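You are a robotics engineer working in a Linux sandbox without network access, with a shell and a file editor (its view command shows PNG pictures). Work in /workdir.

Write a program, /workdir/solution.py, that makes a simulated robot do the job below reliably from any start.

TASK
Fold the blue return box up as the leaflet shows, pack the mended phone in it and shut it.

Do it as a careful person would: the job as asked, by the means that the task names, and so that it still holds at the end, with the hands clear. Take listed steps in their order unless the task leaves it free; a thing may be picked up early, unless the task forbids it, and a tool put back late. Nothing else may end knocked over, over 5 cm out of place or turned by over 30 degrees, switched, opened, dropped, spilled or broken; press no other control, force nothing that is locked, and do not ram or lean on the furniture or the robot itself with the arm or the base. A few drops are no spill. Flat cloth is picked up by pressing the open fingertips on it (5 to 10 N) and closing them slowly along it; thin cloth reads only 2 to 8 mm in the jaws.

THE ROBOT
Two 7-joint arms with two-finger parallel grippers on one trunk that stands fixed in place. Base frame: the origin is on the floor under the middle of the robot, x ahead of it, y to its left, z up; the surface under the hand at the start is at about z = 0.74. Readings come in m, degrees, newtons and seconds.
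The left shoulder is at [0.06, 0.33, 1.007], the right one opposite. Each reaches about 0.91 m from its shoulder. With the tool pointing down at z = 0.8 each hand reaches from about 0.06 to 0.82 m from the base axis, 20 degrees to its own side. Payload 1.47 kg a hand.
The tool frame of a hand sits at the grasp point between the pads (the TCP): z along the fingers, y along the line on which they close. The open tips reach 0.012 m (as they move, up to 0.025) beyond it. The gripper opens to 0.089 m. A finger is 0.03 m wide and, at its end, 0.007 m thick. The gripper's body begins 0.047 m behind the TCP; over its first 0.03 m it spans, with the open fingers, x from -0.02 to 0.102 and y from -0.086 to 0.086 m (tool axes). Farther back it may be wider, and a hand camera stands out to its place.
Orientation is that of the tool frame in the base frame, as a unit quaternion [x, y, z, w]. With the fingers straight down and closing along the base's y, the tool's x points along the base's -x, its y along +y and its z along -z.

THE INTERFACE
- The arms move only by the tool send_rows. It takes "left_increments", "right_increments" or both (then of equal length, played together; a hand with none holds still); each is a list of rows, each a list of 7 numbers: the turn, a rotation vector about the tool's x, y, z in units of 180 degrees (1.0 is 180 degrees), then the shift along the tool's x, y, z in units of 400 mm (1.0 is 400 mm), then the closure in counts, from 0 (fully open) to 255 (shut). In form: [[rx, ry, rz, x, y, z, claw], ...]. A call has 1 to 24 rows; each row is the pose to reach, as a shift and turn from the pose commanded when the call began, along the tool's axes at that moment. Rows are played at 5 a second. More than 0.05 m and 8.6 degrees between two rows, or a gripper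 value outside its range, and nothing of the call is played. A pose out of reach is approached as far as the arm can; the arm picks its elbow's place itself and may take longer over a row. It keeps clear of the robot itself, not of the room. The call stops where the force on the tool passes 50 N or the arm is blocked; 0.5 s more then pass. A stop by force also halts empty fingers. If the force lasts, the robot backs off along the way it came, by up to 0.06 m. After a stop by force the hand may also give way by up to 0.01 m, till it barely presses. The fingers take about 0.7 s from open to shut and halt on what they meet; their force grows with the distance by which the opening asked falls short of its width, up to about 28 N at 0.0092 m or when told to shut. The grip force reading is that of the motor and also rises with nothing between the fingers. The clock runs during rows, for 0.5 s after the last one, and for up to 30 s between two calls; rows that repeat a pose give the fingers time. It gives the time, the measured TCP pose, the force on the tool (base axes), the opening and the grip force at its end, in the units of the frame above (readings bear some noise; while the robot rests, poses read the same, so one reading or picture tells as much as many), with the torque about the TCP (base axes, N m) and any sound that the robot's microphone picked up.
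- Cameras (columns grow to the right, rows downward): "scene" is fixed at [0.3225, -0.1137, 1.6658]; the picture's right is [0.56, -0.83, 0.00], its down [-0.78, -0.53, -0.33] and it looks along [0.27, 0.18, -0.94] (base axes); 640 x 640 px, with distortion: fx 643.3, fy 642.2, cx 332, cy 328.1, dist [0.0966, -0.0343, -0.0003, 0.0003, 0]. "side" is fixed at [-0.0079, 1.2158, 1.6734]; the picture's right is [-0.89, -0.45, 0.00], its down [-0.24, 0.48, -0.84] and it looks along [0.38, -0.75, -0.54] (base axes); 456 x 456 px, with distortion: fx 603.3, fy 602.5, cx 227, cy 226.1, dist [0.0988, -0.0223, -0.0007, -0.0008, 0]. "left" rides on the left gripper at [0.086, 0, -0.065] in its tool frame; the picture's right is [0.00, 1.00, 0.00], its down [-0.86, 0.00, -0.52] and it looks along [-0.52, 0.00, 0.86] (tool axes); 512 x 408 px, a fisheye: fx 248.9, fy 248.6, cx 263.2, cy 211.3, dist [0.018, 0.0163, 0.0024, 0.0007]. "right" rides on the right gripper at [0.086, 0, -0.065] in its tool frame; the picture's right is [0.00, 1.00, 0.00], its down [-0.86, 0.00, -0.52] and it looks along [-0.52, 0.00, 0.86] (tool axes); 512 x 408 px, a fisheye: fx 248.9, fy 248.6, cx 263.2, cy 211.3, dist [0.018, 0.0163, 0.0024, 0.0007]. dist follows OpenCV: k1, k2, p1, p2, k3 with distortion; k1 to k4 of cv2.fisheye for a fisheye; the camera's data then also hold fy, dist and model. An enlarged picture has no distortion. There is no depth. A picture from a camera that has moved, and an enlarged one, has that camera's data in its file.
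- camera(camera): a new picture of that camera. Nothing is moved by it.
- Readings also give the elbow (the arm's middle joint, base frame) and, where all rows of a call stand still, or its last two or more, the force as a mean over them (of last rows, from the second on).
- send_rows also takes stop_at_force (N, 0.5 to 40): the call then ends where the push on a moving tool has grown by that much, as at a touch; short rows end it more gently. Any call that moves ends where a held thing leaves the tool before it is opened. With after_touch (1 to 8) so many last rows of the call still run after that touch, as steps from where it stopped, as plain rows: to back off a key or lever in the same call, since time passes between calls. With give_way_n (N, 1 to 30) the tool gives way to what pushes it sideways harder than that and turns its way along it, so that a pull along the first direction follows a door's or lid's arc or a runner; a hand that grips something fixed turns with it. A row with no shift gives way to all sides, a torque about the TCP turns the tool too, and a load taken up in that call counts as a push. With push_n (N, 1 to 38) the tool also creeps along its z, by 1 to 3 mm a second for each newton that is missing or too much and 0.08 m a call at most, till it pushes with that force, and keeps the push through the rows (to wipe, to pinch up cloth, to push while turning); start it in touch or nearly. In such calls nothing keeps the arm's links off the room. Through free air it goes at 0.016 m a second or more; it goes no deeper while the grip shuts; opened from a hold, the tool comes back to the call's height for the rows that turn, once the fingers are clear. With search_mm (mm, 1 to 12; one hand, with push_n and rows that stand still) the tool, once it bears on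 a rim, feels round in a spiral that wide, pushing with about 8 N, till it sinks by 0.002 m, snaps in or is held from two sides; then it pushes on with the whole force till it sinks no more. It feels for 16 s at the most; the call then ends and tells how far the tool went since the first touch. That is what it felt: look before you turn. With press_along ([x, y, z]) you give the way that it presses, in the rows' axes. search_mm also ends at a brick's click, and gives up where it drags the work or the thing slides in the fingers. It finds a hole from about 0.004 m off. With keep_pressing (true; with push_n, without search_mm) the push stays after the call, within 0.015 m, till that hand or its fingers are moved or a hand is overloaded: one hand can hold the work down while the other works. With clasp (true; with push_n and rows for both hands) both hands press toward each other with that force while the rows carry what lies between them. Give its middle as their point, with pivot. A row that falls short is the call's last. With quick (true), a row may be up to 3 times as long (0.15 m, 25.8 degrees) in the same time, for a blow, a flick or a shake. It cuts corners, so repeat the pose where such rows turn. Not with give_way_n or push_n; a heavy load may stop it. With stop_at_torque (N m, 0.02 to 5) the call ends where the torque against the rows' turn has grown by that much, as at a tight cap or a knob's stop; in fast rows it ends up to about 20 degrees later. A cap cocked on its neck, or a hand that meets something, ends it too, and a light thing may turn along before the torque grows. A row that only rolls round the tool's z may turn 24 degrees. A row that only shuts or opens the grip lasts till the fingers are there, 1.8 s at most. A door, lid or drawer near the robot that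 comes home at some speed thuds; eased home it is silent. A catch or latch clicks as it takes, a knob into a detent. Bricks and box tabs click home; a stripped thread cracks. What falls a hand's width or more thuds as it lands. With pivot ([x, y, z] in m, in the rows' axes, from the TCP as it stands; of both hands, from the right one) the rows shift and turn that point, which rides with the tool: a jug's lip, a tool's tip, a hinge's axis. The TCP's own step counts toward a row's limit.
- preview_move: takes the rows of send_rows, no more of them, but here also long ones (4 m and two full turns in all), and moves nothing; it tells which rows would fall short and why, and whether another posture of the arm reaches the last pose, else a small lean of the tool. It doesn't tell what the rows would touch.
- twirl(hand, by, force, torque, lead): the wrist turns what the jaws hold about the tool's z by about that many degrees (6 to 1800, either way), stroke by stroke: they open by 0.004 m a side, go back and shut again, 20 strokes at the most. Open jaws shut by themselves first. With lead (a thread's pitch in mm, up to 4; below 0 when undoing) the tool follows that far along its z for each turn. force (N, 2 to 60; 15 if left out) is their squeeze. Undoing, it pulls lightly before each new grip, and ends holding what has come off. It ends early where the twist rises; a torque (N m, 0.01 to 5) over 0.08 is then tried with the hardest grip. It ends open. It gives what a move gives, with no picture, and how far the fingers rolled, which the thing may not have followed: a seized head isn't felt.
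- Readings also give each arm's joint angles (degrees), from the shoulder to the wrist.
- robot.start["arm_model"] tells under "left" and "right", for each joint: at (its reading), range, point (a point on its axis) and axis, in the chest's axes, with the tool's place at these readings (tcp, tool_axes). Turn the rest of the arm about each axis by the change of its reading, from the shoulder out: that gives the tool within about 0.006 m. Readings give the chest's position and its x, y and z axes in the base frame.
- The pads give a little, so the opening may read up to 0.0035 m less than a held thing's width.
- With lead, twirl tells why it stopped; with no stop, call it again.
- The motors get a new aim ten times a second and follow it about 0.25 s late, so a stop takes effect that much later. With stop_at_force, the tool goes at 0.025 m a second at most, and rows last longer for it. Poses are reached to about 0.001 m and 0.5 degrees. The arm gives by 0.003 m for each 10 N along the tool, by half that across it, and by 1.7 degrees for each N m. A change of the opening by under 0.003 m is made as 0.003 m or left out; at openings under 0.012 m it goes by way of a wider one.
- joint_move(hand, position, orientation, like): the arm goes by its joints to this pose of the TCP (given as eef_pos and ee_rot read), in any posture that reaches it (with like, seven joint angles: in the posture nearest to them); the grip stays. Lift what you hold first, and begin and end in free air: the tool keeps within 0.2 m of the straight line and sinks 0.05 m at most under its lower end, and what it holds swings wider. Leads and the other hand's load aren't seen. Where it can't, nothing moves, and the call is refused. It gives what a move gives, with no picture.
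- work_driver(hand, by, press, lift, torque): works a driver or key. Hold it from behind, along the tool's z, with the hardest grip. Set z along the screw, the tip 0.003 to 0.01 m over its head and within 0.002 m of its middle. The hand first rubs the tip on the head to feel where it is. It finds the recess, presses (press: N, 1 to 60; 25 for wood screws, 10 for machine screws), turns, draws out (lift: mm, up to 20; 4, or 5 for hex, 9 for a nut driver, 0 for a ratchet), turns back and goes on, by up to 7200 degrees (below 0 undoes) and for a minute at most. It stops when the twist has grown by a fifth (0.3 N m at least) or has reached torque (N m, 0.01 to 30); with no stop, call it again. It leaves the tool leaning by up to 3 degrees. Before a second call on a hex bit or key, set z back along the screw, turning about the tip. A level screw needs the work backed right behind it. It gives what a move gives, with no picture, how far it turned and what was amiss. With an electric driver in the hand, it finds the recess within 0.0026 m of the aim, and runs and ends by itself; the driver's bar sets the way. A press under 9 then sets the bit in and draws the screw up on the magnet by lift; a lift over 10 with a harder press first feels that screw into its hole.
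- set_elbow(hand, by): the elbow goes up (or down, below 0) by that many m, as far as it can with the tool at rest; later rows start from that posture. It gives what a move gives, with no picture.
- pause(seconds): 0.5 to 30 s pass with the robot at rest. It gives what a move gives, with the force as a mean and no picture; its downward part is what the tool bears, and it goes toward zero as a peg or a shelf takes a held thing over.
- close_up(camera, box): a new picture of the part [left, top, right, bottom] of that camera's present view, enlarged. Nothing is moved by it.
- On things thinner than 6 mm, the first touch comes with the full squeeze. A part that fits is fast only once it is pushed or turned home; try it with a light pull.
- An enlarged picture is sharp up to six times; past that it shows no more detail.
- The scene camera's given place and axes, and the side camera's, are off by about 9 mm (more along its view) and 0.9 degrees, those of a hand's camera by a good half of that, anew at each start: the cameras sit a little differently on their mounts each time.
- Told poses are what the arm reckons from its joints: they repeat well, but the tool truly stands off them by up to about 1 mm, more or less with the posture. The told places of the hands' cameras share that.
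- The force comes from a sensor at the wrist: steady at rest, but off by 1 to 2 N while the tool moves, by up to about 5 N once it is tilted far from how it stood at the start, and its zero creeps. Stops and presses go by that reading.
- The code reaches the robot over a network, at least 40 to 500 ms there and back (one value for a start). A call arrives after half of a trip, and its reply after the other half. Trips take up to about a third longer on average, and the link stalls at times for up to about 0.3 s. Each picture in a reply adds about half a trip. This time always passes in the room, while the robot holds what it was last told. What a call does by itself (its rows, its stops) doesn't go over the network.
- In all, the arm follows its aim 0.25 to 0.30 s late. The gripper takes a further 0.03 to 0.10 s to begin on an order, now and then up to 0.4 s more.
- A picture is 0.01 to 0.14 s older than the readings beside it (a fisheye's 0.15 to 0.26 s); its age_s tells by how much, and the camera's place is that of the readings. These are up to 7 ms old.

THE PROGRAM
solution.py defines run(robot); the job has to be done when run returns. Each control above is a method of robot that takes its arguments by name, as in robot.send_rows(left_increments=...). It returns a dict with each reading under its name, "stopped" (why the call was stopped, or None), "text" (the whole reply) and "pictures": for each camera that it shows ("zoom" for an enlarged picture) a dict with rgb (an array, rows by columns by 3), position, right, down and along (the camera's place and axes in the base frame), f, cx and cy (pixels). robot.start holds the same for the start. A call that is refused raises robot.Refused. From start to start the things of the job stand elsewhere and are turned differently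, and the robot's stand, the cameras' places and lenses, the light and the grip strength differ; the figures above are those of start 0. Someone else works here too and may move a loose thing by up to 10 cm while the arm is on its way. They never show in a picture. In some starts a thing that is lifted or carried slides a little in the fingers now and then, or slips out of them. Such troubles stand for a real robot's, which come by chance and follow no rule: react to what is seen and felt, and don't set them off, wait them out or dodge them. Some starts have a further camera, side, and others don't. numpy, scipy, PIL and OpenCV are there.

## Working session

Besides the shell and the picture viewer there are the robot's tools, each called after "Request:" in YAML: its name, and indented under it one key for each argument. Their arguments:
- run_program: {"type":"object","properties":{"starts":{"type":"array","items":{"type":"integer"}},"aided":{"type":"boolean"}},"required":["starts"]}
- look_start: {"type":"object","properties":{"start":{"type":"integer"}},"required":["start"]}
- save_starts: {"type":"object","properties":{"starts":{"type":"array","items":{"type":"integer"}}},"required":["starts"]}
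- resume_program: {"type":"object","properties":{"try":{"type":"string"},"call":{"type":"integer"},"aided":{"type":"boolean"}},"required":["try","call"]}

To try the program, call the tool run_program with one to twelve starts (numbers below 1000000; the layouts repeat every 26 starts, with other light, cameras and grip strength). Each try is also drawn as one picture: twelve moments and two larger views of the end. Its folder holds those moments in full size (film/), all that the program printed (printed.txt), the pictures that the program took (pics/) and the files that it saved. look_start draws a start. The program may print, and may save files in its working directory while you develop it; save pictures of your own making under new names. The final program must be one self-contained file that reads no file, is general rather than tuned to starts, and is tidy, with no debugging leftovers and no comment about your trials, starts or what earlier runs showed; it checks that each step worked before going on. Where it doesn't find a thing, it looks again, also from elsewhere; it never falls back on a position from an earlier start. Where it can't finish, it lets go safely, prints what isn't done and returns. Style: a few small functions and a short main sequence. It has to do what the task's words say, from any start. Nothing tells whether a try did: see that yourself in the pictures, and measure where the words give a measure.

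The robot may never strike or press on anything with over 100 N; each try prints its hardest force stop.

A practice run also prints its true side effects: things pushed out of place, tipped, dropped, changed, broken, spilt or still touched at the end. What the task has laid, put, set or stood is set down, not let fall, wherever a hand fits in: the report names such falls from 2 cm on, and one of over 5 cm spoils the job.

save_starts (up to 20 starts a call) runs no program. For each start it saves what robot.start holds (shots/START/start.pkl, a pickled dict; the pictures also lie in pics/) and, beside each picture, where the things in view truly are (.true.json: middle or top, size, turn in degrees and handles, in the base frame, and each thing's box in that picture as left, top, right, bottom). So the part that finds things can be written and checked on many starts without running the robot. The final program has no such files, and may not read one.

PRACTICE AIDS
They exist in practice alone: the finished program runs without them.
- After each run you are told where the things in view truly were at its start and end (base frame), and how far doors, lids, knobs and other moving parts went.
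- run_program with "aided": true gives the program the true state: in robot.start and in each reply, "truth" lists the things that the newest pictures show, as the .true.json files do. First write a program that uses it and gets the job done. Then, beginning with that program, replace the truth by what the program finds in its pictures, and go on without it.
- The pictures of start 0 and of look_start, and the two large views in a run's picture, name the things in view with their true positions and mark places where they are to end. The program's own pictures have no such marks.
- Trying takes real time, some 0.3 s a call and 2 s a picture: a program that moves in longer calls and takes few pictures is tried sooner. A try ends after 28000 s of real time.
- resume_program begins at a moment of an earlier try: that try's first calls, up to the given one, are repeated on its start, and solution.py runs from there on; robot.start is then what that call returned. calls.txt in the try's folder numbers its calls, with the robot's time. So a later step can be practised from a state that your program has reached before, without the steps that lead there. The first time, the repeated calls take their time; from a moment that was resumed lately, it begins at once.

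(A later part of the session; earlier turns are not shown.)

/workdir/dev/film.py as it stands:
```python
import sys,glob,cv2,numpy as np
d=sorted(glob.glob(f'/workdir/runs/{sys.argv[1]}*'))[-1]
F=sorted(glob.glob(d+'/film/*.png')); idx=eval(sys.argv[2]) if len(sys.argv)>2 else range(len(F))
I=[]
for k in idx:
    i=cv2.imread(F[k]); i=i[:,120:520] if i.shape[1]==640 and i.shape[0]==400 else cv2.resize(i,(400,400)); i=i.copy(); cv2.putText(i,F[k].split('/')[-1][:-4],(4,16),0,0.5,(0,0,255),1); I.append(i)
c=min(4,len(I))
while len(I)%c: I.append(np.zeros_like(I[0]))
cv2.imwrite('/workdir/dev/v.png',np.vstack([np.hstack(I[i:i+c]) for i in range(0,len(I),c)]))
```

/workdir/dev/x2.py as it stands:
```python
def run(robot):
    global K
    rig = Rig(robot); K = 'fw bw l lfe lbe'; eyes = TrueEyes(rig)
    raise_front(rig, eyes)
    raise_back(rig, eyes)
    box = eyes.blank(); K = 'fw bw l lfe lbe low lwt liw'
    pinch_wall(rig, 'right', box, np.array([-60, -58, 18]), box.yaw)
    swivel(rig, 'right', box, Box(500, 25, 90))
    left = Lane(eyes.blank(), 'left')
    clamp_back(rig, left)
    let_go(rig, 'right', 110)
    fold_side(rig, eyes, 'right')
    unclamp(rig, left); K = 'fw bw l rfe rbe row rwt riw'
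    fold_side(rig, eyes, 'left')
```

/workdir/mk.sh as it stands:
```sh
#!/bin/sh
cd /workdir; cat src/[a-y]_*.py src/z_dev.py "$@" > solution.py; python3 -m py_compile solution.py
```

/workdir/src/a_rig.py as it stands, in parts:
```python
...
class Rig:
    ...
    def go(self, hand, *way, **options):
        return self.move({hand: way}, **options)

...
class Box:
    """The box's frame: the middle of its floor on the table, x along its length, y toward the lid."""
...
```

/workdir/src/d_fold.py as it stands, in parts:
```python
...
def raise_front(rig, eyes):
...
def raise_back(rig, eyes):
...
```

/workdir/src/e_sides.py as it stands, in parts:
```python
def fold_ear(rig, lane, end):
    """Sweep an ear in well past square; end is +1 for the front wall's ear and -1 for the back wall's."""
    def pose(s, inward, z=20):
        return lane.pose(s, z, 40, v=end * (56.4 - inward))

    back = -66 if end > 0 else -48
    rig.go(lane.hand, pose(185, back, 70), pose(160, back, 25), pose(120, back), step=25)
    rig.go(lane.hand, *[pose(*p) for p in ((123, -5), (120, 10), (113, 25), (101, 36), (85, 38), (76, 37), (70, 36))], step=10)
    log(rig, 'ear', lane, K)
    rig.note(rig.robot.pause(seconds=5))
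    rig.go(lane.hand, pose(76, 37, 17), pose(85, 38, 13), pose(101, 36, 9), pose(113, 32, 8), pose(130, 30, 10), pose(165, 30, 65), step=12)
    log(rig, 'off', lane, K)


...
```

Request:
resume_program:
  try: "049_start6"
  call: 14
  aided: true

```text
start 6: the program ran to its end; ended at 346 s after 129 calls; force stops 1, the hardest at 50 N; side effects: return box left front ear is still touched; picture: runs/054_start6/film.png
truly, at the start (base frame, m): blue return box middle [0.458, 0.104, 0.741], turned -96.0 degrees; mended phone middle [0.56, -0.242, 0.748], turned 41.0 degrees; blue return box inside top [0.462, 0.104, 0.743], turned -96.0 degrees; blue return box left inner wall middle [0.475, 0.28, 0.741], turned to 0.0 degrees (shut 90.0, open 0.0); blue return box left wall top middle [0.473, 0.253, 0.741], turned to 0.0 degrees (shut 90.0, open 0.0); blue return box left outer wall middle [0.47, 0.226, 0.741], turned to 0.0 degrees (shut 90.0, open 0.0); blue return box left back ear middle [0.548, 0.215, 0.741], turned to 0.0 degrees (shut 90.0, open 0.0); blue return box right inner wall middle [0.44, -0.072, 0.741], turned to 0.0 degrees (shut 90.0, open 0.0); blue return box left front ear middle [0.391, 0.231, 0.741], turned to -0.0 degrees (shut 90.0, open 0.0); blue return box left lid wing middle [0.629, 0.192, 0.741], turned to 0.0 degrees (shut 90.0, open 0.0); blue return box right wall top middle [0.443, -0.045, 0.741], turned to 0.0 degrees (shut 90.0, open 0.0); blue return box right outer wall middle [0.445, -0.018, 0.741], turned to 0.0 degrees (shut 90.0, open 0.0); blue return box back wall middle [0.538, 0.096, 0.741], turned to -0.0 degrees (shut 90.0, open 0.0); blue return box right front ear middle [0.367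, -0.007, 0.741], turned to -0.0 degrees (shut 90.0, open 0.0); blue return box right back ear middle [0.525, -0.022, 0.741], turned to 0.0 degrees (shut 90.0, open 0.0); blue return box front wall middle [0.378, 0.112, 0.741], turned to 0.0 degrees (shut 90.0, open 0.0)
truly, at the end (base frame, m): blue return box middle [0.481, 0.008, 0.742], turned 110.0 degrees; mended phone middle [0.561, -0.243, 0.748], turned 41.0 degrees; blue return box inside top [0.477, 0.006, 0.743], turned 110.0 degrees; blue return box left front ear middle [0.543, -0.063, 0.765], turned to 107.7 degrees (shut 90.0, open 0.0); blue return box right outer wall middle [0.439, 0.123, 0.742], turned to 0.9 degrees (shut 90.0, open 0.0); blue return box left outer wall middle [0.523, -0.107, 0.742], turned to 1.1 degrees (shut 90.0, open 0.0); blue return box right wall top middle [0.43, 0.148, 0.745], turned to 37.5 degrees (shut 90.0, open 0.0); blue return box left back ear middle [0.475, -0.115, 0.768], turned to 40.1 degrees (shut 90.0, open 0.0); blue return box right front ear middle [0.503, 0.141, 0.764], turned to -22.0 degrees (shut 90.0, open 0.0); blue return box right back ear middle [0.382, 0.099, 0.764], turned to 1.4 degrees (shut 90.0, open 0.0); blue return box right inner wall middle [0.423, 0.168, 0.762], turned to -0.0 degrees (shut 90.0, open 0.0); blue return box left wall top middle [0.532, -0.133, 0.743], turned to 4.3 degrees (shut 90.0, open 0.0); blue return box front wall middle [0.535, 0.027, 0.765], turned to 87.9 degrees (shut 90.0, open 0.0); blue return box back wall middle [0.422, -0.014, 0.765], turned to 74.1 degrees (shut 90.0, open 0.0); blue return box left inner wall middle [0.541, -0.158, 0.745], turned to -1.2 degrees (shut 90.0, open 0.0); blue return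 box left lid wing middle [0.423, -0.123, 0.837], turned to 20.3 degrees (shut 90.0, open 0.0)
truly, parts that move: blue return box left inner wall turns from 90 (shut) to 0 (open) degrees: 0 at the start, -1.5 to 0.1 on the way, -1.2 at the end; blue return box left wall top turns from 90 (shut) to 0 (open) degrees: 0 at the start, 0 to 4.3 on the way, 4.3 at the end; blue return box left outer wall turns from 90 (shut) to 0 (open) degrees: 0 at the start, 0 to 1.5 on the way, 1.1 at the end; blue return box left back ear turns from 90 (shut) to 0 (open) degrees: 0 at the start, -6.1 to 71.8 on the way, 40.1 at the end; blue return box right inner wall turns from 90 (shut) to 0 (open) degrees: 0 at the start, -0.2 to 0 on the way, -0 at the end; blue return box left front ear turns from 90 (shut) to 0 (open) degrees: -0 at the start, -51.3 to 142.9 on the way, 107.7 at the end; blue return box left lid wing turns from 90 (shut) to 0 (open) degrees: 0 at the start, 0 to 40.3 on the way, 20.3 at the end; blue return box right wall top turns from 90 (shut) to 0 (open) degrees: 0 at the start, 0 to 46 on the way, 37.5 at the end
riw=-0
288s ear s=69.3 z=24.9 w=0 F=(0.3,0.3,0.0) el=[ 38 125] [482,10,109,t1] fw=86 bw=76 l=-20 rfe=-22 rbe=1 row=0 rwt=0 riw=-0
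298s off s=165.3 z=68.5 w=0 F=(0.3,0.2,-0.1) el=[ 37 129] [482,11,109,t0] fw=86 bw=76 l=-20 rfe=-22 rbe=1 row=0 rwt=0 riw=-0
298s look [482,11,109,t0] 
303s table -1.0 s=209.6 z=0.5 w=46 F=(0.4,-1.5,5.1) el=[ 34 129] [482,11,108,t0] fw=87 bw=76 l=-20 rfe=-22 rbe=1 row=0 rwt=0 riw=-0
304s table 0.1 s=209.1 z=0.6 w=46 F=(-0.1,-1.1,4.1) el=[ 34 129] [482,11,108,t0] fw=87 bw=76 l=-20 rfe=-22 rbe=1 row=0 rwt=0 riw=-0
306s edge 199.0 s=199.9 z=0.9 w=46 F=(2.1,0.2,3.2) el=[ 34 129] [482,11,108,t0] fw=87 bw=76 l=-20 rfe=-22 rbe=1 row=0 rwt=0 riw=-0
307s edge 196.4 s=198.2 z=0.8 w=46 F=(3.3,0.4,3.5) el=[ 34 129] [482,11,108,t0] fw=87 bw=76 l=-20 rfe=-22 rbe=1 row=0 rwt=0 riw=-0
308s edge 194.6 s=197.7 z=0.8 w=46 F=(4.9,-0.3,4.8) el=[ 34 128] [483,10,108,t0] fw=87 bw=76 l=-20 rfe=-22 rbe=1 row=0 rwt=0 riw=-0
310s edge 193.6 s=197.2 z=0.8 w=46 F=(5.6,-0.5,5.4) el=[ 34 128] [483,10,108,t0] fw=87 bw=76 l=-20 rfe=-22 rbe=1 row=0 rwt=0 riw=-0
314s lifted s=135.9 z=73.2 w=45 F=(0.0,0.5,0.0) el=[ 27 130] [482,8,110,t1] fw=87 bw=75 l=-20 rfe=-22 rbe=1 row=1 rwt=46 riw=-0
317s look [481,8,110,t0] 
323s up s=74.0 z=64.2 w=0 F=(0.2,0.3,0.2) el=[ 33 129] [480,7,110,t0] fw=88 bw=74 l=-21 rfe=-22 rbe=2 row=1 rwt=38 riw=-0
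329s rolled s=82.1 z=21.5 w=44 F=(-0.3,0.2,0.3) el=[ 32 127] [481,8,110,t0] fw=88 bw=74 l=-21 rfe=-22 rbe=2 row=1 rwt=38 riw=-0
330s close 30 s=94.8 z=17.9 w=30 F=(-0.0,0.3,0.1) el=[ 32 127] [481,8,110,t0] fw=88 bw=74 l=-21 rfe=-22 rbe=2 row=1 rwt=38 riw=-0
332s close 22 s=95.0 z=13.6 w=21 F=(0.0,0.2,0.2) el=[ 32 127] [481,8,110,t0] fw=88 bw=74 l=-21 rfe=-22 rbe=2 row=1 rwt=38 riw=-0
334s close 19 s=95.1 z=13.5 w=18 F=(0.1,0.4,0.2) el=[ 32 127] [481,8,110,t0] fw=88 bw=74 l=-21 rfe=-22 rbe=1 row=1 rwt=38 riw=-0
335s close 16 s=95.1 z=11.6 w=15 F=(-0.1,0.3,0.5) el=[ 32 127] [481,8,110,t0] fw=88 bw=74 l=-21 rfe=-22 rbe=1 row=1 rwt=38 riw=-0
336s close 13 s=95.1 z=11.8 w=12 F=(-0.2,0.2,0.3) el=[ 32 127] [481,8,110,t0] fw=88 bw=74 l=-21 rfe=-22 rbe=1 row=1 rwt=38 riw=-0
340s free s=95.5 z=65.8 w=0 F=(0.1,0.0,0.2) el=[ 32 128] [481,8,110,t0] fw=88 bw=74 l=-21 rfe=-22 rbe=1 row=1 rwt=38 riw=-0
342s pressed s=95.1 z=45.4 w=0 F=(0.2,0.2,0.1) el=[ 33 128] [481,8,110,t0] fw=88 bw=74 l=-21 rfe=-22 rbe=1 row=1 rwt=38 riw=-0
346s holds s=94.8 z=20.4 w=0 F=(0.0,0.0,0.1) el=[ 33 127] [481,8,110,t0] fw=88 bw=74 l=-21 rfe=-22 rbe=1 row=1 rwt=38 riw=-0
```

```bash
cd /workdir; grep -v -E "holder|table|edge|look" runs/054_start6/printed.txt | sed -n 4,42p | cut -c1-150; python3 dev/film.py 054 '[4,5,6,7]'
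```

```text
74s hold s=-8.1 z=7.7 w=0 F=(-1.5,1.4,14.5) el=[ 34 124] [499,29,-2,t3] fw=26 bw=13 l=0 lfe=0 lbe=0
78s over s=33.9 z=22.3 w=0 F=(8.5,-3.0,8.4) el=[-29 126] [499,31,-2,t0] fw=140 bw=13 l=-0 lfe=-10 lbe=0
80s over s=31.8 z=20.1 w=0 F=(9.5,-2.5,13.8) el=[-28 126] [499,31,-2,t0] fw=145 bw=13 l=-0 lfe=-22 lbe=0
81s over s=31.1 z=19.1 w=0 F=(9.4,0.3,15.5) el=[-28 126] [499,31,-2,t0] fw=147 bw=13 l=-0 lfe=-29 lbe=0
82s over s=30.9 z=18.6 w=0 F=(7.5,2.8,16.1) el=[-28 126] [499,31,-2,t0] fw=149 bw=13 l=-0 lfe=-35 lbe=0
96s held s=29.6 z=17.0 w=0 F=(4.1,5.6,14.2) el=[-28 125] [498,32,-2,t0] fw=152 bw=13 l=-0 lfe=-51 lbe=0
99s off s=112.0 z=35.0 w=0 F=(-0.2,-0.4,0.4) el=[-31 128] [498,32,-2,t0] fw=91 bw=13 l=-0 lfe=-28 lbe=0
105s free s=290.5 z=119.0 w=0 F=(0.4,-0.0,0.5) el=[ 37 129] [496,33,-2,t1] fw=91 bw=13 l=-0 lfe=-28 lbe=0
112s hold s=15.5 z=2.9 w=0 F=(0.8,-2.5,20.4) el=[-25 124] [496,33,-2,t0] fw=90 bw=13 l=-0 lfe=-28 lbe=0
115s rest s=277.6 z=7.3 w=0 F=(0.9,0.1,0.3) el=[ 44 124] [496,33,-2,t0] fw=90 bw=13 l=-0 lfe=-28 lbe=0
117s under s=245.3 z=6.8 w=0 F=(0.8,0.1,0.5) el=[ 43 124] [496,33,-2,t0] fw=90 bw=13 l=-0 lfe=-28 lbe=0
119s lid up s=222.4 z=88.4 w=0 F=(1.4,0.7,0.1) el=[ 40 127] [496,33,-2,t0] fw=90 bw=28 l=6 lfe=-28 lbe=0
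120s lid up s=154.7 z=157.8 w=0 F=(1.5,0.9,-0.1) el=[ 35 129] [496,33,-2,t0] fw=90 bw=52 l=11 lfe=-28 lbe=0
122s lid up s=67.4 z=162.3 w=0 F=(1.9,0.3,-0.2) el=[ 34 130] [496,33,-2,t0] fw=89 bw=81 l=10 lfe=-28 lbe=0
125s down s=64.3 z=36.4 w=0 F=(4.2,-0.0,2.3) el=[ 38 125] [497,33,-2,t0] fw=89 bw=85 l=1 lfe=-28 lbe=0
128s over s=38.6 z=30.1 w=0 F=(13.0,-6.8,18.0) el=[ 38 124] [497,32,-2,t0] fw=89 bw=122 l=-16 lfe=-28 lbe=0
129s over s=32.5 z=25.7 w=0 F=(13.3,-5.4,20.7) el=[ 38 124] [497,32,-2,t0] fw=89 bw=135 l=-42 lfe=-28 lbe=-1
130s over s=31.8 z=25.2 w=0 F=(12.3,-2.5,22.3) el=[ 38 124] [497,32,-2,t0] fw=89 bw=137 l=-45 lfe=-28 lbe=-4
132s over s=31.5 z=24.9 w=0 F=(9.7,0.2,21.7) el=[ 38 124] [497,32,-2,t0] fw=89 bw=137 l=-46 lfe=-28 lbe=-5
145s held s=31.4 z=24.5 w=0 F=(7.8,2.0,22.6) el=[ 38 124] [497,32,-2,t0] fw=89 bw=138 l=-46 lfe=-28 lbe=-6
148s off s=111.4 z=35.9 w=0 F=(0.4,0.1,0.3) el=[ 39 126] [497,32,-2,t0] fw=89 bw=78 l=-23 lfe=-28 lbe=-1
153s done s=269.9 z=121.3 w=0 F=(0.4,0.2,0.2) el=[ 34 130] [496,31,-2,t0] fw=89 bw=78 l=-23 lfe=-28 lbe=-1
158s pinched 2.8 [496,30,-2,t0] fw=90 bw=77 l=-23 lfe=-28 lbe=-1 low=0 lwt=-0 liw=-0
161s swivelled [502,27,90,t0] fw=90 bw=74 l=-23 lfe=-28 lbe=-1 low=0 lwt=-0 liw=-0
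167s astride s=81.5 z=19.6 w=44 F=(1.7,-0.3,0.5) el=[ 34 127] [502,26,90,t0] fw=90 bw=73 l=-23 lfe=-28 lbe=-1 low=0 lwt=-0 liw=-0
172s clamped s=81.3 z=19.9 w=3 F=(2.3,-4.1,11.1) el=[ 34 126] [502,26,90,t0] fw=90 bw=90 l=-37 lfe=-28 lbe=-1 low=0 lwt=-0 liw=-0
186s ear s=69.8 z=19.5 w=0 F=(1.0,-0.2,0.4) el=[-33 124] [506,27,91,t0] fw=88 bw=90 l=-36 lfe=143 lbe=-1 low=0 lwt=0 liw=0
195s off s=165.0 z=65.0 w=0 F=(0.1,-0.4,-0.2) el=[-35 126] [507,27,91,t0] fw=85 bw=90 l=-35 lfe=81 lbe=-1 low=0 lwt=0 liw=0
201s ear s=85.0 z=19.6 w=0 F=(21.0,1.5,0.4) el=[-33 125] [528,54,104,t0] fw=85 bw=89 l=-11 lfe=81 lbe=72 low=0 lwt=0 liw=0
210s off s=164.7 z=65.4 w=0 F=(0.3,-0.3,0.6) el=[-34 128] [510,30,92,t0] fw=85 bw=89 l=-12 lfe=80 lbe=40 low=0 lwt=0 liw=0
226s lifted s=136.5 z=72.6 w=46 F=(0.4,-0.5,0.4) el=[-34 127] [508,29,91,t0] fw=85 bw=89 l=-13 lfe=80 lbe=40 low=0 lwt=4 liw=-2
  STOP stopped in row 5 (right hand): the arm was blocked (forearm on something outside); the commanded pos
236s up s=73.6 z=64.2 w=0 F=(-0.0,-0.3,0.4) el=[-29 126] [507,27,91,t0] fw=85 bw=90 l=-13 lfe=80 lbe=40 low=0 lwt=4 liw=-2
241s rolled s=81.5 z=21.7 w=45 F=(-0.0,-0.6,0.1) el=[-27 125] [507,27,91,t0] fw=85 bw=90 l=-13 lfe=80 lbe=40 low=0 lwt=4 liw=-2
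243s close 30 s=94.8 z=18.0 w=30 F=(-0.4,-0.3,0.0) el=[-27 125] [507,27,91,t0] fw=85 bw=90 l=-13 lfe=80 lbe=40 low=0 lwt=4 liw=-2
244s close 22 s=94.6 z=14.3 w=22 F=(-0.1,-0.4,0.0) el=[-26 125] [507,27,91,t0] fw=85 bw=90 l=-13 lfe=83 lbe=40 low=0 lwt=4 liw=-2
245s close 19 s=95.0 z=13.1 w=19 F=(-0.3,-0.6,0.2) el=[-26 125] [507,27,91,t0] fw=85 bw=90 l=-13 lfe=84 lbe=40 low=0 lwt=4 liw=-2
246s close 16 s=94.7 z=11.8 w=16 F=(-0.2,-0.5,0.2) el=[-26 125] [507,27,91,t0] fw=85 bw=90 l=-13 lfe=86 lbe=40 low=0 lwt=4 liw=-2
247s close 13 s=94.8 z=11.9 w=13 F=(-0.1,-0.5,0.3) el=[-26 125] [507,27,91,t0] fw=85 bw=90 l=-13 lfe=88 lbe=40 low=0 lwt=4 liw=-2
```

View /workdir/dev/v.png

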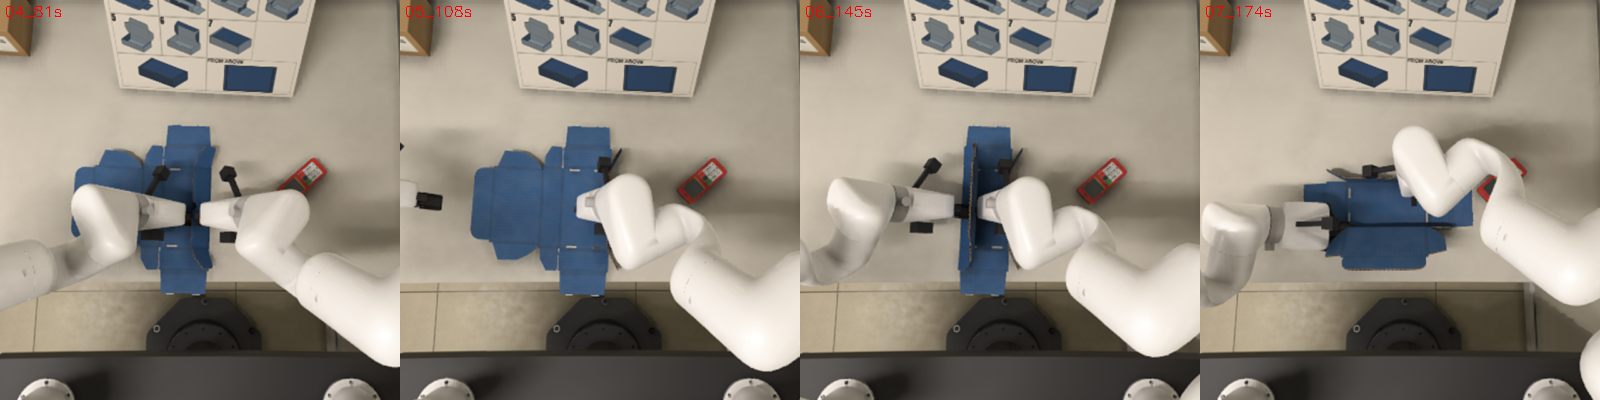

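```bash
cd /workdir; awk '$2>150 && $2<163' runs/054_start6/calls.txt; python3 - <<'EOF'
s=open('src/e_sides.py').read()
s=s.replace("return lane.pose(s, z, 40, v=end * (56.4 - inward))","return lane.pose(s, z, 50, v=end * (56.4 - inward))")
s=s.replace("def pose(s, inward, z=20):","def pose(s, inward, z=17):")
s=s.replace("rig.go(lane.hand, pose(185, back, 70), pose(160, back, 25), pose(120, back), step=25)","rig.go(lane.hand, pose(165, back, 65), pose(150, back, 25), pose(123, back), step=25)")
s=s.replace("pose(76, 37, 17), pose(85, 38, 13), pose(101, 36, 9), pose(113, 32, 8), pose(130, 30, 10), pose(165, 30, 65)","pose(76, 37, 15), pose(85, 38, 13), pose(101, 36, 11), pose(113, 32, 10), pose(130, 30, 12), pose(160, 30, 65)")
open('src/e_sides.py','w').write(s)
s=open('dev/x2.py').read()
s=s.replace("    raise_front(rig, eyes)\n    raise_back(rig, eyes)\n","").replace("Box(500, 25, 90)","Box(500, 65, 90)")
open('dev/x2.py','w').write(s)
EOF
./mk.sh dev/x2.py
```

```text
64 150.3 s send_rows
65 152.0 s send_rows
66 152.9 s send_rows
67 154.1 s send_rows
68 155.6 s send_rows
69 157.8 s send_rows
70 160.9 s send_rows
```

Request:
resume_program:
  try: "054_start6"
  call: 66
  aided: true

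```text
start 6: the program ran to its end; ended at 350 s after 77 calls; force stops 0; side effects: return box right front ear is still touched; return box left front ear is still touched; return box right back ear is still touched; return box left back ear is still touched; return box right inner is still touched; picture: runs/055_start6/film.png
truly, at the start (base frame, m): blue return box middle [0.458, 0.104, 0.741], turned -96.0 degrees; mended phone middle [0.56, -0.242, 0.748], turned 41.0 degrees; blue return box inside top [0.462, 0.104, 0.743], turned -96.0 degrees; blue return box left inner wall middle [0.475, 0.28, 0.741], turned to 0.0 degrees (shut 90.0, open 0.0); blue return box left wall top middle [0.473, 0.253, 0.741], turned to 0.0 degrees (shut 90.0, open 0.0); blue return box left outer wall middle [0.47, 0.226, 0.741], turned to 0.0 degrees (shut 90.0, open 0.0); blue return box left back ear middle [0.548, 0.215, 0.741], turned to 0.0 degrees (shut 90.0, open 0.0); blue return box right inner wall middle [0.44, -0.072, 0.741], turned to 0.0 degrees (shut 90.0, open 0.0); blue return box left front ear middle [0.391, 0.231, 0.741], turned to -0.0 degrees (shut 90.0, open 0.0); blue return box left lid wing middle [0.629, 0.192, 0.741], turned to 0.0 degrees (shut 90.0, open 0.0); blue return box right wall top middle [0.443, -0.045, 0.741], turned to 0.0 degrees (shut 90.0, open 0.0); blue return box right outer wall middle [0.445, -0.018, 0.741], turned to 0.0 degrees (shut 90.0, open 0.0); blue return box back wall middle [0.538, 0.096, 0.741], turned to -0.0 degrees (shut 90.0, open 0.0); blue return box right front ear middle [0.367, -0.007, 0.741], turned to -0.0 degrees (shut 90.0, open 0.0); blue return box right back ear middle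 [0.525, -0.022, 0.741], turned to 0.0 degrees (shut 90.0, open 0.0); blue return box front wall middle [0.378, 0.112, 0.741], turned to 0.0 degrees (shut 90.0, open 0.0)
truly, at the end (base frame, m): blue return box middle [0.504, 0.067, 0.741], turned 91.0 degrees; mended phone middle [0.56, -0.242, 0.748], turned 41.0 degrees; blue return box inside top [0.5, 0.067, 0.743], turned 91.0 degrees; blue return box left back ear middle [0.474, -0.028, 0.764], turned to 90.6 degrees (shut 90.0, open 0.0); blue return box left front ear middle [0.538, -0.027, 0.765], turned to 90.5 degrees (shut 90.0, open 0.0); blue return box right inner wall middle [0.502, 0.189, 0.759], turned to 71.7 degrees (shut 90.0, open 0.0); blue return box right front ear middle [0.534, 0.163, 0.765], turned to 90.0 degrees (shut 90.0, open 0.0); blue return box right back ear middle [0.47, 0.162, 0.764], turned to 90.0 degrees (shut 90.0, open 0.0); blue return box right outer wall middle [0.502, 0.19, 0.745], turned to 8.2 degrees (shut 90.0, open 0.0); blue return box left outer wall middle [0.506, -0.055, 0.742], turned to 0.9 degrees (shut 90.0, open 0.0); blue return box right wall top middle [0.501, 0.213, 0.752], turned to 89.8 degrees (shut 90.0, open 0.0); blue return box left wall top middle [0.506, -0.082, 0.743], turned to 9.8 degrees (shut 90.0, open 0.0); blue return box left inner wall middle [0.507, -0.109, 0.748], turned to -0.7 degrees (shut 90.0, open 0.0); blue return box left lid wing middle [0.427, -0.038, 0.841], turned to 0.3 degrees (shut 90.0, open 0.0); blue return box right lid wing middle [0.42, 0.17, 0.84], turned to -10.1 degrees (shut 90.0, open 0.0); blue return box back wall middle [0.448, 0.066, 0.766], turned to 91.1 degrees (shut 90.0, open 0.0)
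truly, parts that move: blue return box left inner wall turns from 90 (shut) to 0 (open) degrees: 0 at the start, -0.9 to 0 on the way, -0.7 at the end; blue return box left wall top turns from 90 (shut) to 0 (open) degrees: 0 at the start, 0 to 11.8 on the way, 9.8 at the end; blue return box left outer wall turns from 90 (shut) to 0 (open) degrees: 0 at the start, 0 to 1.5 on the way, 0.9 at the end; blue return box left back ear turns from 90 (shut) to 0 (open) degrees: 0 at the start, -6.1 to 146.7 on the way, 90.6 at the end; blue return box right inner wall turns from 90 (shut) to 0 (open) degrees: 0 at the start, 0 to 80.8 on the way, 71.7 at the end; blue return box left front ear turns from 90 (shut) to 0 (open) degrees: -0 at the start, -51.3 to 142.5 on the way, 90.5 at the end; blue return box left lid wing turns from 90 (shut) to 0 (open) degrees: 0 at the start, 0 to 0.4 on the way, 0.3 at the end; blue return box right wall top turns from 90 (shut) to 0 (open) degrees: 0 at the start, 0 to 98.6 on the way, 89.8 at the end
0
286s off s=159.8 z=65.0 w=0 F=(0.3,0.2,0.2) el=[ 42 125] [504,69,91,t0] fw=88 bw=90 l=-25 rfe=82 rbe=1 row=0 rwt=0 riw=-0
293s ear s=69.6 z=17.2 w=0 F=(1.4,0.8,0.3) el=[ 41 124] [504,68,91,t0] fw=88 bw=90 l=-25 rfe=82 rbe=150 row=0 rwt=0 riw=-0
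302s off s=159.8 z=65.2 w=0 F=(0.8,0.1,0.5) el=[ 40 128] [504,68,91,t0] fw=88 bw=90 l=-25 rfe=82 rbe=87 row=0 rwt=0 riw=-0
302s look [504,68,91,t0] 
307s table -1.0 s=210.4 z=0.9 w=45 F=(0.3,-1.6,5.0) el=[ 36 127] [504,68,91,t0] fw=88 bw=90 l=-25 rfe=82 rbe=87 row=0 rwt=0 riw=-0
308s table 0.0 s=210.1 z=1.1 w=45 F=(-0.4,-1.3,3.1) el=[ 36 127] [504,68,91,t0] fw=88 bw=90 l=-25 rfe=82 rbe=87 row=0 rwt=0 riw=-0
310s edge 199.0 s=199.7 z=1.0 w=45 F=(0.2,-0.5,2.8) el=[ 36 127] [504,68,91,t0] fw=88 bw=90 l=-25 rfe=82 rbe=87 row=0 rwt=0 riw=-0
312s edge 195.5 s=199.2 z=0.8 w=46 F=(3.5,-0.6,2.8) el=[ 36 127] [504,68,91,t0] fw=88 bw=90 l=-25 rfe=82 rbe=87 row=0 rwt=0 riw=-0
313s edge 193.8 s=198.5 z=1.0 w=46 F=(5.3,-0.6,2.9) el=[ 36 127] [504,68,91,t0] fw=88 bw=90 l=-25 rfe=82 rbe=87 row=0 rwt=0 riw=-0
318s lifted s=137.1 z=73.3 w=45 F=(1.7,0.0,0.5) el=[ 37 128] [504,66,91,t0] fw=88 bw=90 l=-25 rfe=82 rbe=87 row=26 rwt=56 riw=14
320s look [504,67,91,t0] 
326s up s=74.1 z=64.9 w=0 F=(0.3,-0.2,2.9) el=[ 34 128] [504,68,91,t0] fw=88 bw=91 l=-25 rfe=90 rbe=90 row=90 rwt=54 riw=11
331s rolled s=80.7 z=22.9 w=46 F=(-1.5,1.0,3.2) el=[ 33 127] [504,69,91,t0] fw=88 bw=91 l=-25 rfe=89 rbe=89 row=89 rwt=98 riw=56
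333s close 30 s=95.4 z=18.4 w=30 F=(-0.9,0.4,1.9) el=[ 33 126] [504,70,91,t0] fw=88 bw=91 l=-25 rfe=89 rbe=89 row=89 rwt=98 riw=58
334s close 22 s=92.9 z=16.5 w=23 F=(-3.3,-0.5,5.0) el=[ 33 126] [503,70,91,t0] fw=88 bw=91 l=-25 rfe=89 rbe=89 row=89 rwt=98 riw=60
336s close 19 s=92.8 z=16.3 w=22 F=(-3.6,-1.4,6.3) el=[ 33 126] [504,71,91,t0] fw=89 bw=91 l=-25 rfe=89 rbe=90 row=89 rwt=98 riw=61
338s close 16 s=93.7 z=16.2 w=20 F=(-1.4,-0.7,8.6) el=[ 33 126] [504,71,91,t0] fw=89 bw=91 l=-25 rfe=89 rbe=89 row=89 rwt=90 riw=72
339s close 13 s=94.6 z=16.5 w=18 F=(-0.6,-1.4,8.6) el=[ 33 126] [504,71,91,t0] fw=89 bw=91 l=-25 rfe=89 rbe=89 row=89 rwt=84 riw=81
343s free s=95.4 z=66.2 w=0 F=(0.2,0.0,0.5) el=[ 33 128] [503,70,91,t0] fw=89 bw=91 l=-25 rfe=85 rbe=87 row=46 rwt=60 riw=45
345s pressed s=94.6 z=50.7 w=0 F=(1.4,-4.5,12.0) el=[ 33 128] [503,70,91,t0] fw=89 bw=91 l=-25 rfe=87 rbe=87 row=46 rwt=68 riw=55
350s holds s=93.8 z=24.6 w=3 F=(0.3,-3.7,11.9) el=[ 33 127] [504,67,91,t0] fw=89 bw=91 l=-25 rfe=90 rbe=90 row=8 rwt=90 riw=72
```

```bash
cd /workdir; grep -v -E "holder|look" runs/055_start6/printed.txt | sed -n 1,26p | cut -c1-150; awk '$2>222 && $2<245' runs/055_start6/calls.txt | tr '\n' ' '; awk '$2>325' runs/055_start6/calls.txt | tr '\n' ' '
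```

```text
158s pinched 2.8 [496,30,-2,t0] fw=90 bw=77 l=-23 lfe=-28 lbe=-1 low=0 lwt=-0 liw=-0
161s swivelled [501,67,90,t0] fw=90 bw=75 l=-23 lfe=-28 lbe=-1 low=0 lwt=-0 liw=-0
168s astride s=82.0 z=18.5 w=44 F=(1.1,0.4,0.5) el=[ 35 127] [501,66,90,t0] fw=90 bw=72 l=-23 lfe=-28 lbe=-1 low=0 lwt=-0 liw=-0
  STOP stopped in row 3 (left hand): the held thing left the tool; the commanded pose is now the measured o
177s clamped s=82.4 z=16.4 w=3 F=(0.9,-0.7,1.0) el=[ 36 127] [502,67,90,t0] fw=90 bw=90 l=-39 lfe=-28 lbe=-1 low=0 lwt=-0 liw=-0
190s ear s=69.8 z=15.9 w=0 F=(0.7,-0.6,0.0) el=[-34 121] [504,67,91,t0] fw=89 bw=90 l=-38 lfe=142 lbe=-1 low=0 lwt=-0 liw=-0
199s off s=160.2 z=64.1 w=0 F=(0.3,-0.6,0.3) el=[-36 125] [503,67,91,t0] fw=88 bw=90 l=-38 lfe=83 lbe=-1 low=0 lwt=-0 liw=-0
206s ear s=70.2 z=15.9 w=0 F=(1.5,-0.1,0.5) el=[-34 123] [503,67,91,t0] fw=88 bw=90 l=-38 lfe=83 lbe=147 low=0 lwt=-0 liw=-0
215s off s=160.1 z=63.7 w=0 F=(0.3,-0.2,0.4) el=[-35 127] [503,67,91,t0] fw=88 bw=90 l=-36 lfe=83 lbe=85 low=0 lwt=-0 liw=-0
220s table -1.0 s=209.6 z=0.7 w=45 F=(0.1,-1.7,4.9) el=[-29 126] [503,67,91,t0] fw=88 bw=90 l=-36 lfe=83 lbe=85 low=0 lwt=-0 liw=-0
221s table -0.2 s=209.5 z=0.7 w=45 F=(-0.2,-1.0,3.2) el=[-29 126] [503,67,91,t0] fw=88 bw=90 l=-36 lfe=83 lbe=85 low=0 lwt=-0 liw=-0
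223s edge 199.0 s=199.9 z=0.6 w=45 F=(2.0,-1.1,3.4) el=[-29 126] [503,67,91,t0] fw=88 bw=90 l=-36 lfe=83 lbe=85 low=0 lwt=-0 liw=-0
224s edge 196.3 s=198.7 z=0.8 w=46 F=(4.0,0.3,3.2) el=[-29 125] [503,68,91,t0] fw=88 bw=90 l=-36 lfe=83 lbe=85 low=0 lwt=-0 liw=-0
226s edge 195.1 s=198.5 z=0.7 w=46 F=(4.7,-0.4,3.6) el=[-29 126] [503,68,91,t0] fw=88 bw=90 l=-36 lfe=83 lbe=85 low=0 lwt=-0 liw=-0
227s edge 194.2 s=198.2 z=0.9 w=46 F=(5.4,-0.3,3.7) el=[-29 126] [503,68,91,t0] fw=88 bw=90 l=-36 lfe=83 lbe=85 low=0 lwt=-0 liw=-0
232s lifted s=136.1 z=72.5 w=44 F=(0.9,-0.3,0.6) el=[-33 127] [503,67,91,t0] fw=88 bw=90 l=-36 lfe=83 lbe=85 low=0 lwt=12 liw=-1
241s up s=73.8 z=63.2 w=0 F=(-0.0,-0.5,0.3) el=[-27 126] [503,67,91,t0] fw=88 bw=90 l=-36 lfe=83 lbe=85 low=0 lwt=10 liw=-1
246s rolled s=82.0 z=20.4 w=45 F=(-0.4,-0.5,0.2) el=[-25 124] [503,67,91,t0] fw=88 bw=90 l=-36 lfe=83 lbe=85 low=0 lwt=10 liw=-1
247s close 30 s=94.4 z=17.2 w=30 F=(-0.5,-0.4,-0.1) el=[-25 124] [503,67,91,t0] fw=88 bw=90 l=-36 lfe=83 lbe=85 low=0 lwt=10 liw=-1
249s close 22 s=94.5 z=13.4 w=22 F=(-0.4,-0.5,0.0) el=[-25 124] [503,67,91,t0] fw=88 bw=90 l=-36 lfe=83 lbe=85 low=0 lwt=10 liw=-1
250s close 19 s=94.5 z=12.5 w=19 F=(-0.2,-0.4,0.4) el=[-25 124] [503,67,91,t0] fw=88 bw=90 l=-36 lfe=83 lbe=85 low=0 lwt=10 liw=-1
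251s close 16 s=94.7 z=11.4 w=16 F=(0.2,-0.6,0.1) el=[-25 124] [503,67,91,t0] fw=88 bw=90 l=-36 lfe=84 lbe=85 low=0 lwt=10 liw=-1
252s close 13 s=94.8 z=11.5 w=13 F=(0.3,-0.5,0.1) el=[-25 124] [503,67,91,t0] fw=88 bw=90 l=-36 lfe=86 lbe=86 low=0 lwt=10 liw=-1
256s free s=94.4 z=65.0 w=0 F=(0.3,-0.1,-0.2) el=[-26 126] [503,67,91,t0] fw=88 bw=90 l=-36 lfe=83 lbe=85 low=0 lwt=10 liw=-1
258s pressed s=94.8 z=44.4 w=0 F=(-0.2,-0.5,0.3) el=[-26 125] [503,67,91,t0] fw=88 bw=90 l=-36 lfe=83 lbe=85 low=0 lwt=10 liw=-1
263s holds s=94.6 z=23.0 w=3 F=(2.4,-2.5,7.3) el=[-25 124] [503,68,91,t0] fw=88 bw=90 l=-36 lfe=91 lbe=91 low=0 lwt=10 liw=-1
90 223.1 s send_rows 91 224.4 s send_rows 92 225.7 s send_rows 93 226.9 s send_rows 94 231.8 s send_rows 95 234.3 s send_rows 96 235.9 s send_rows 97 240.8 s send_rows 98 243.6 s send_rows 131 326.4 s send_rows 132 329.3 s send_rows 133 331.3 s send_rows 134 333.0 s send_rows 135 334.4 s send_rows 136 335.9 s send_rows 137 337.5 s send_rows 138 338.8 s send_rows 139 341.1 s send_rows 140 342.8 s send_rows 141 344.8 s send_rows 142 347.1 s send_rows 143 350.3 s send_rows 
```

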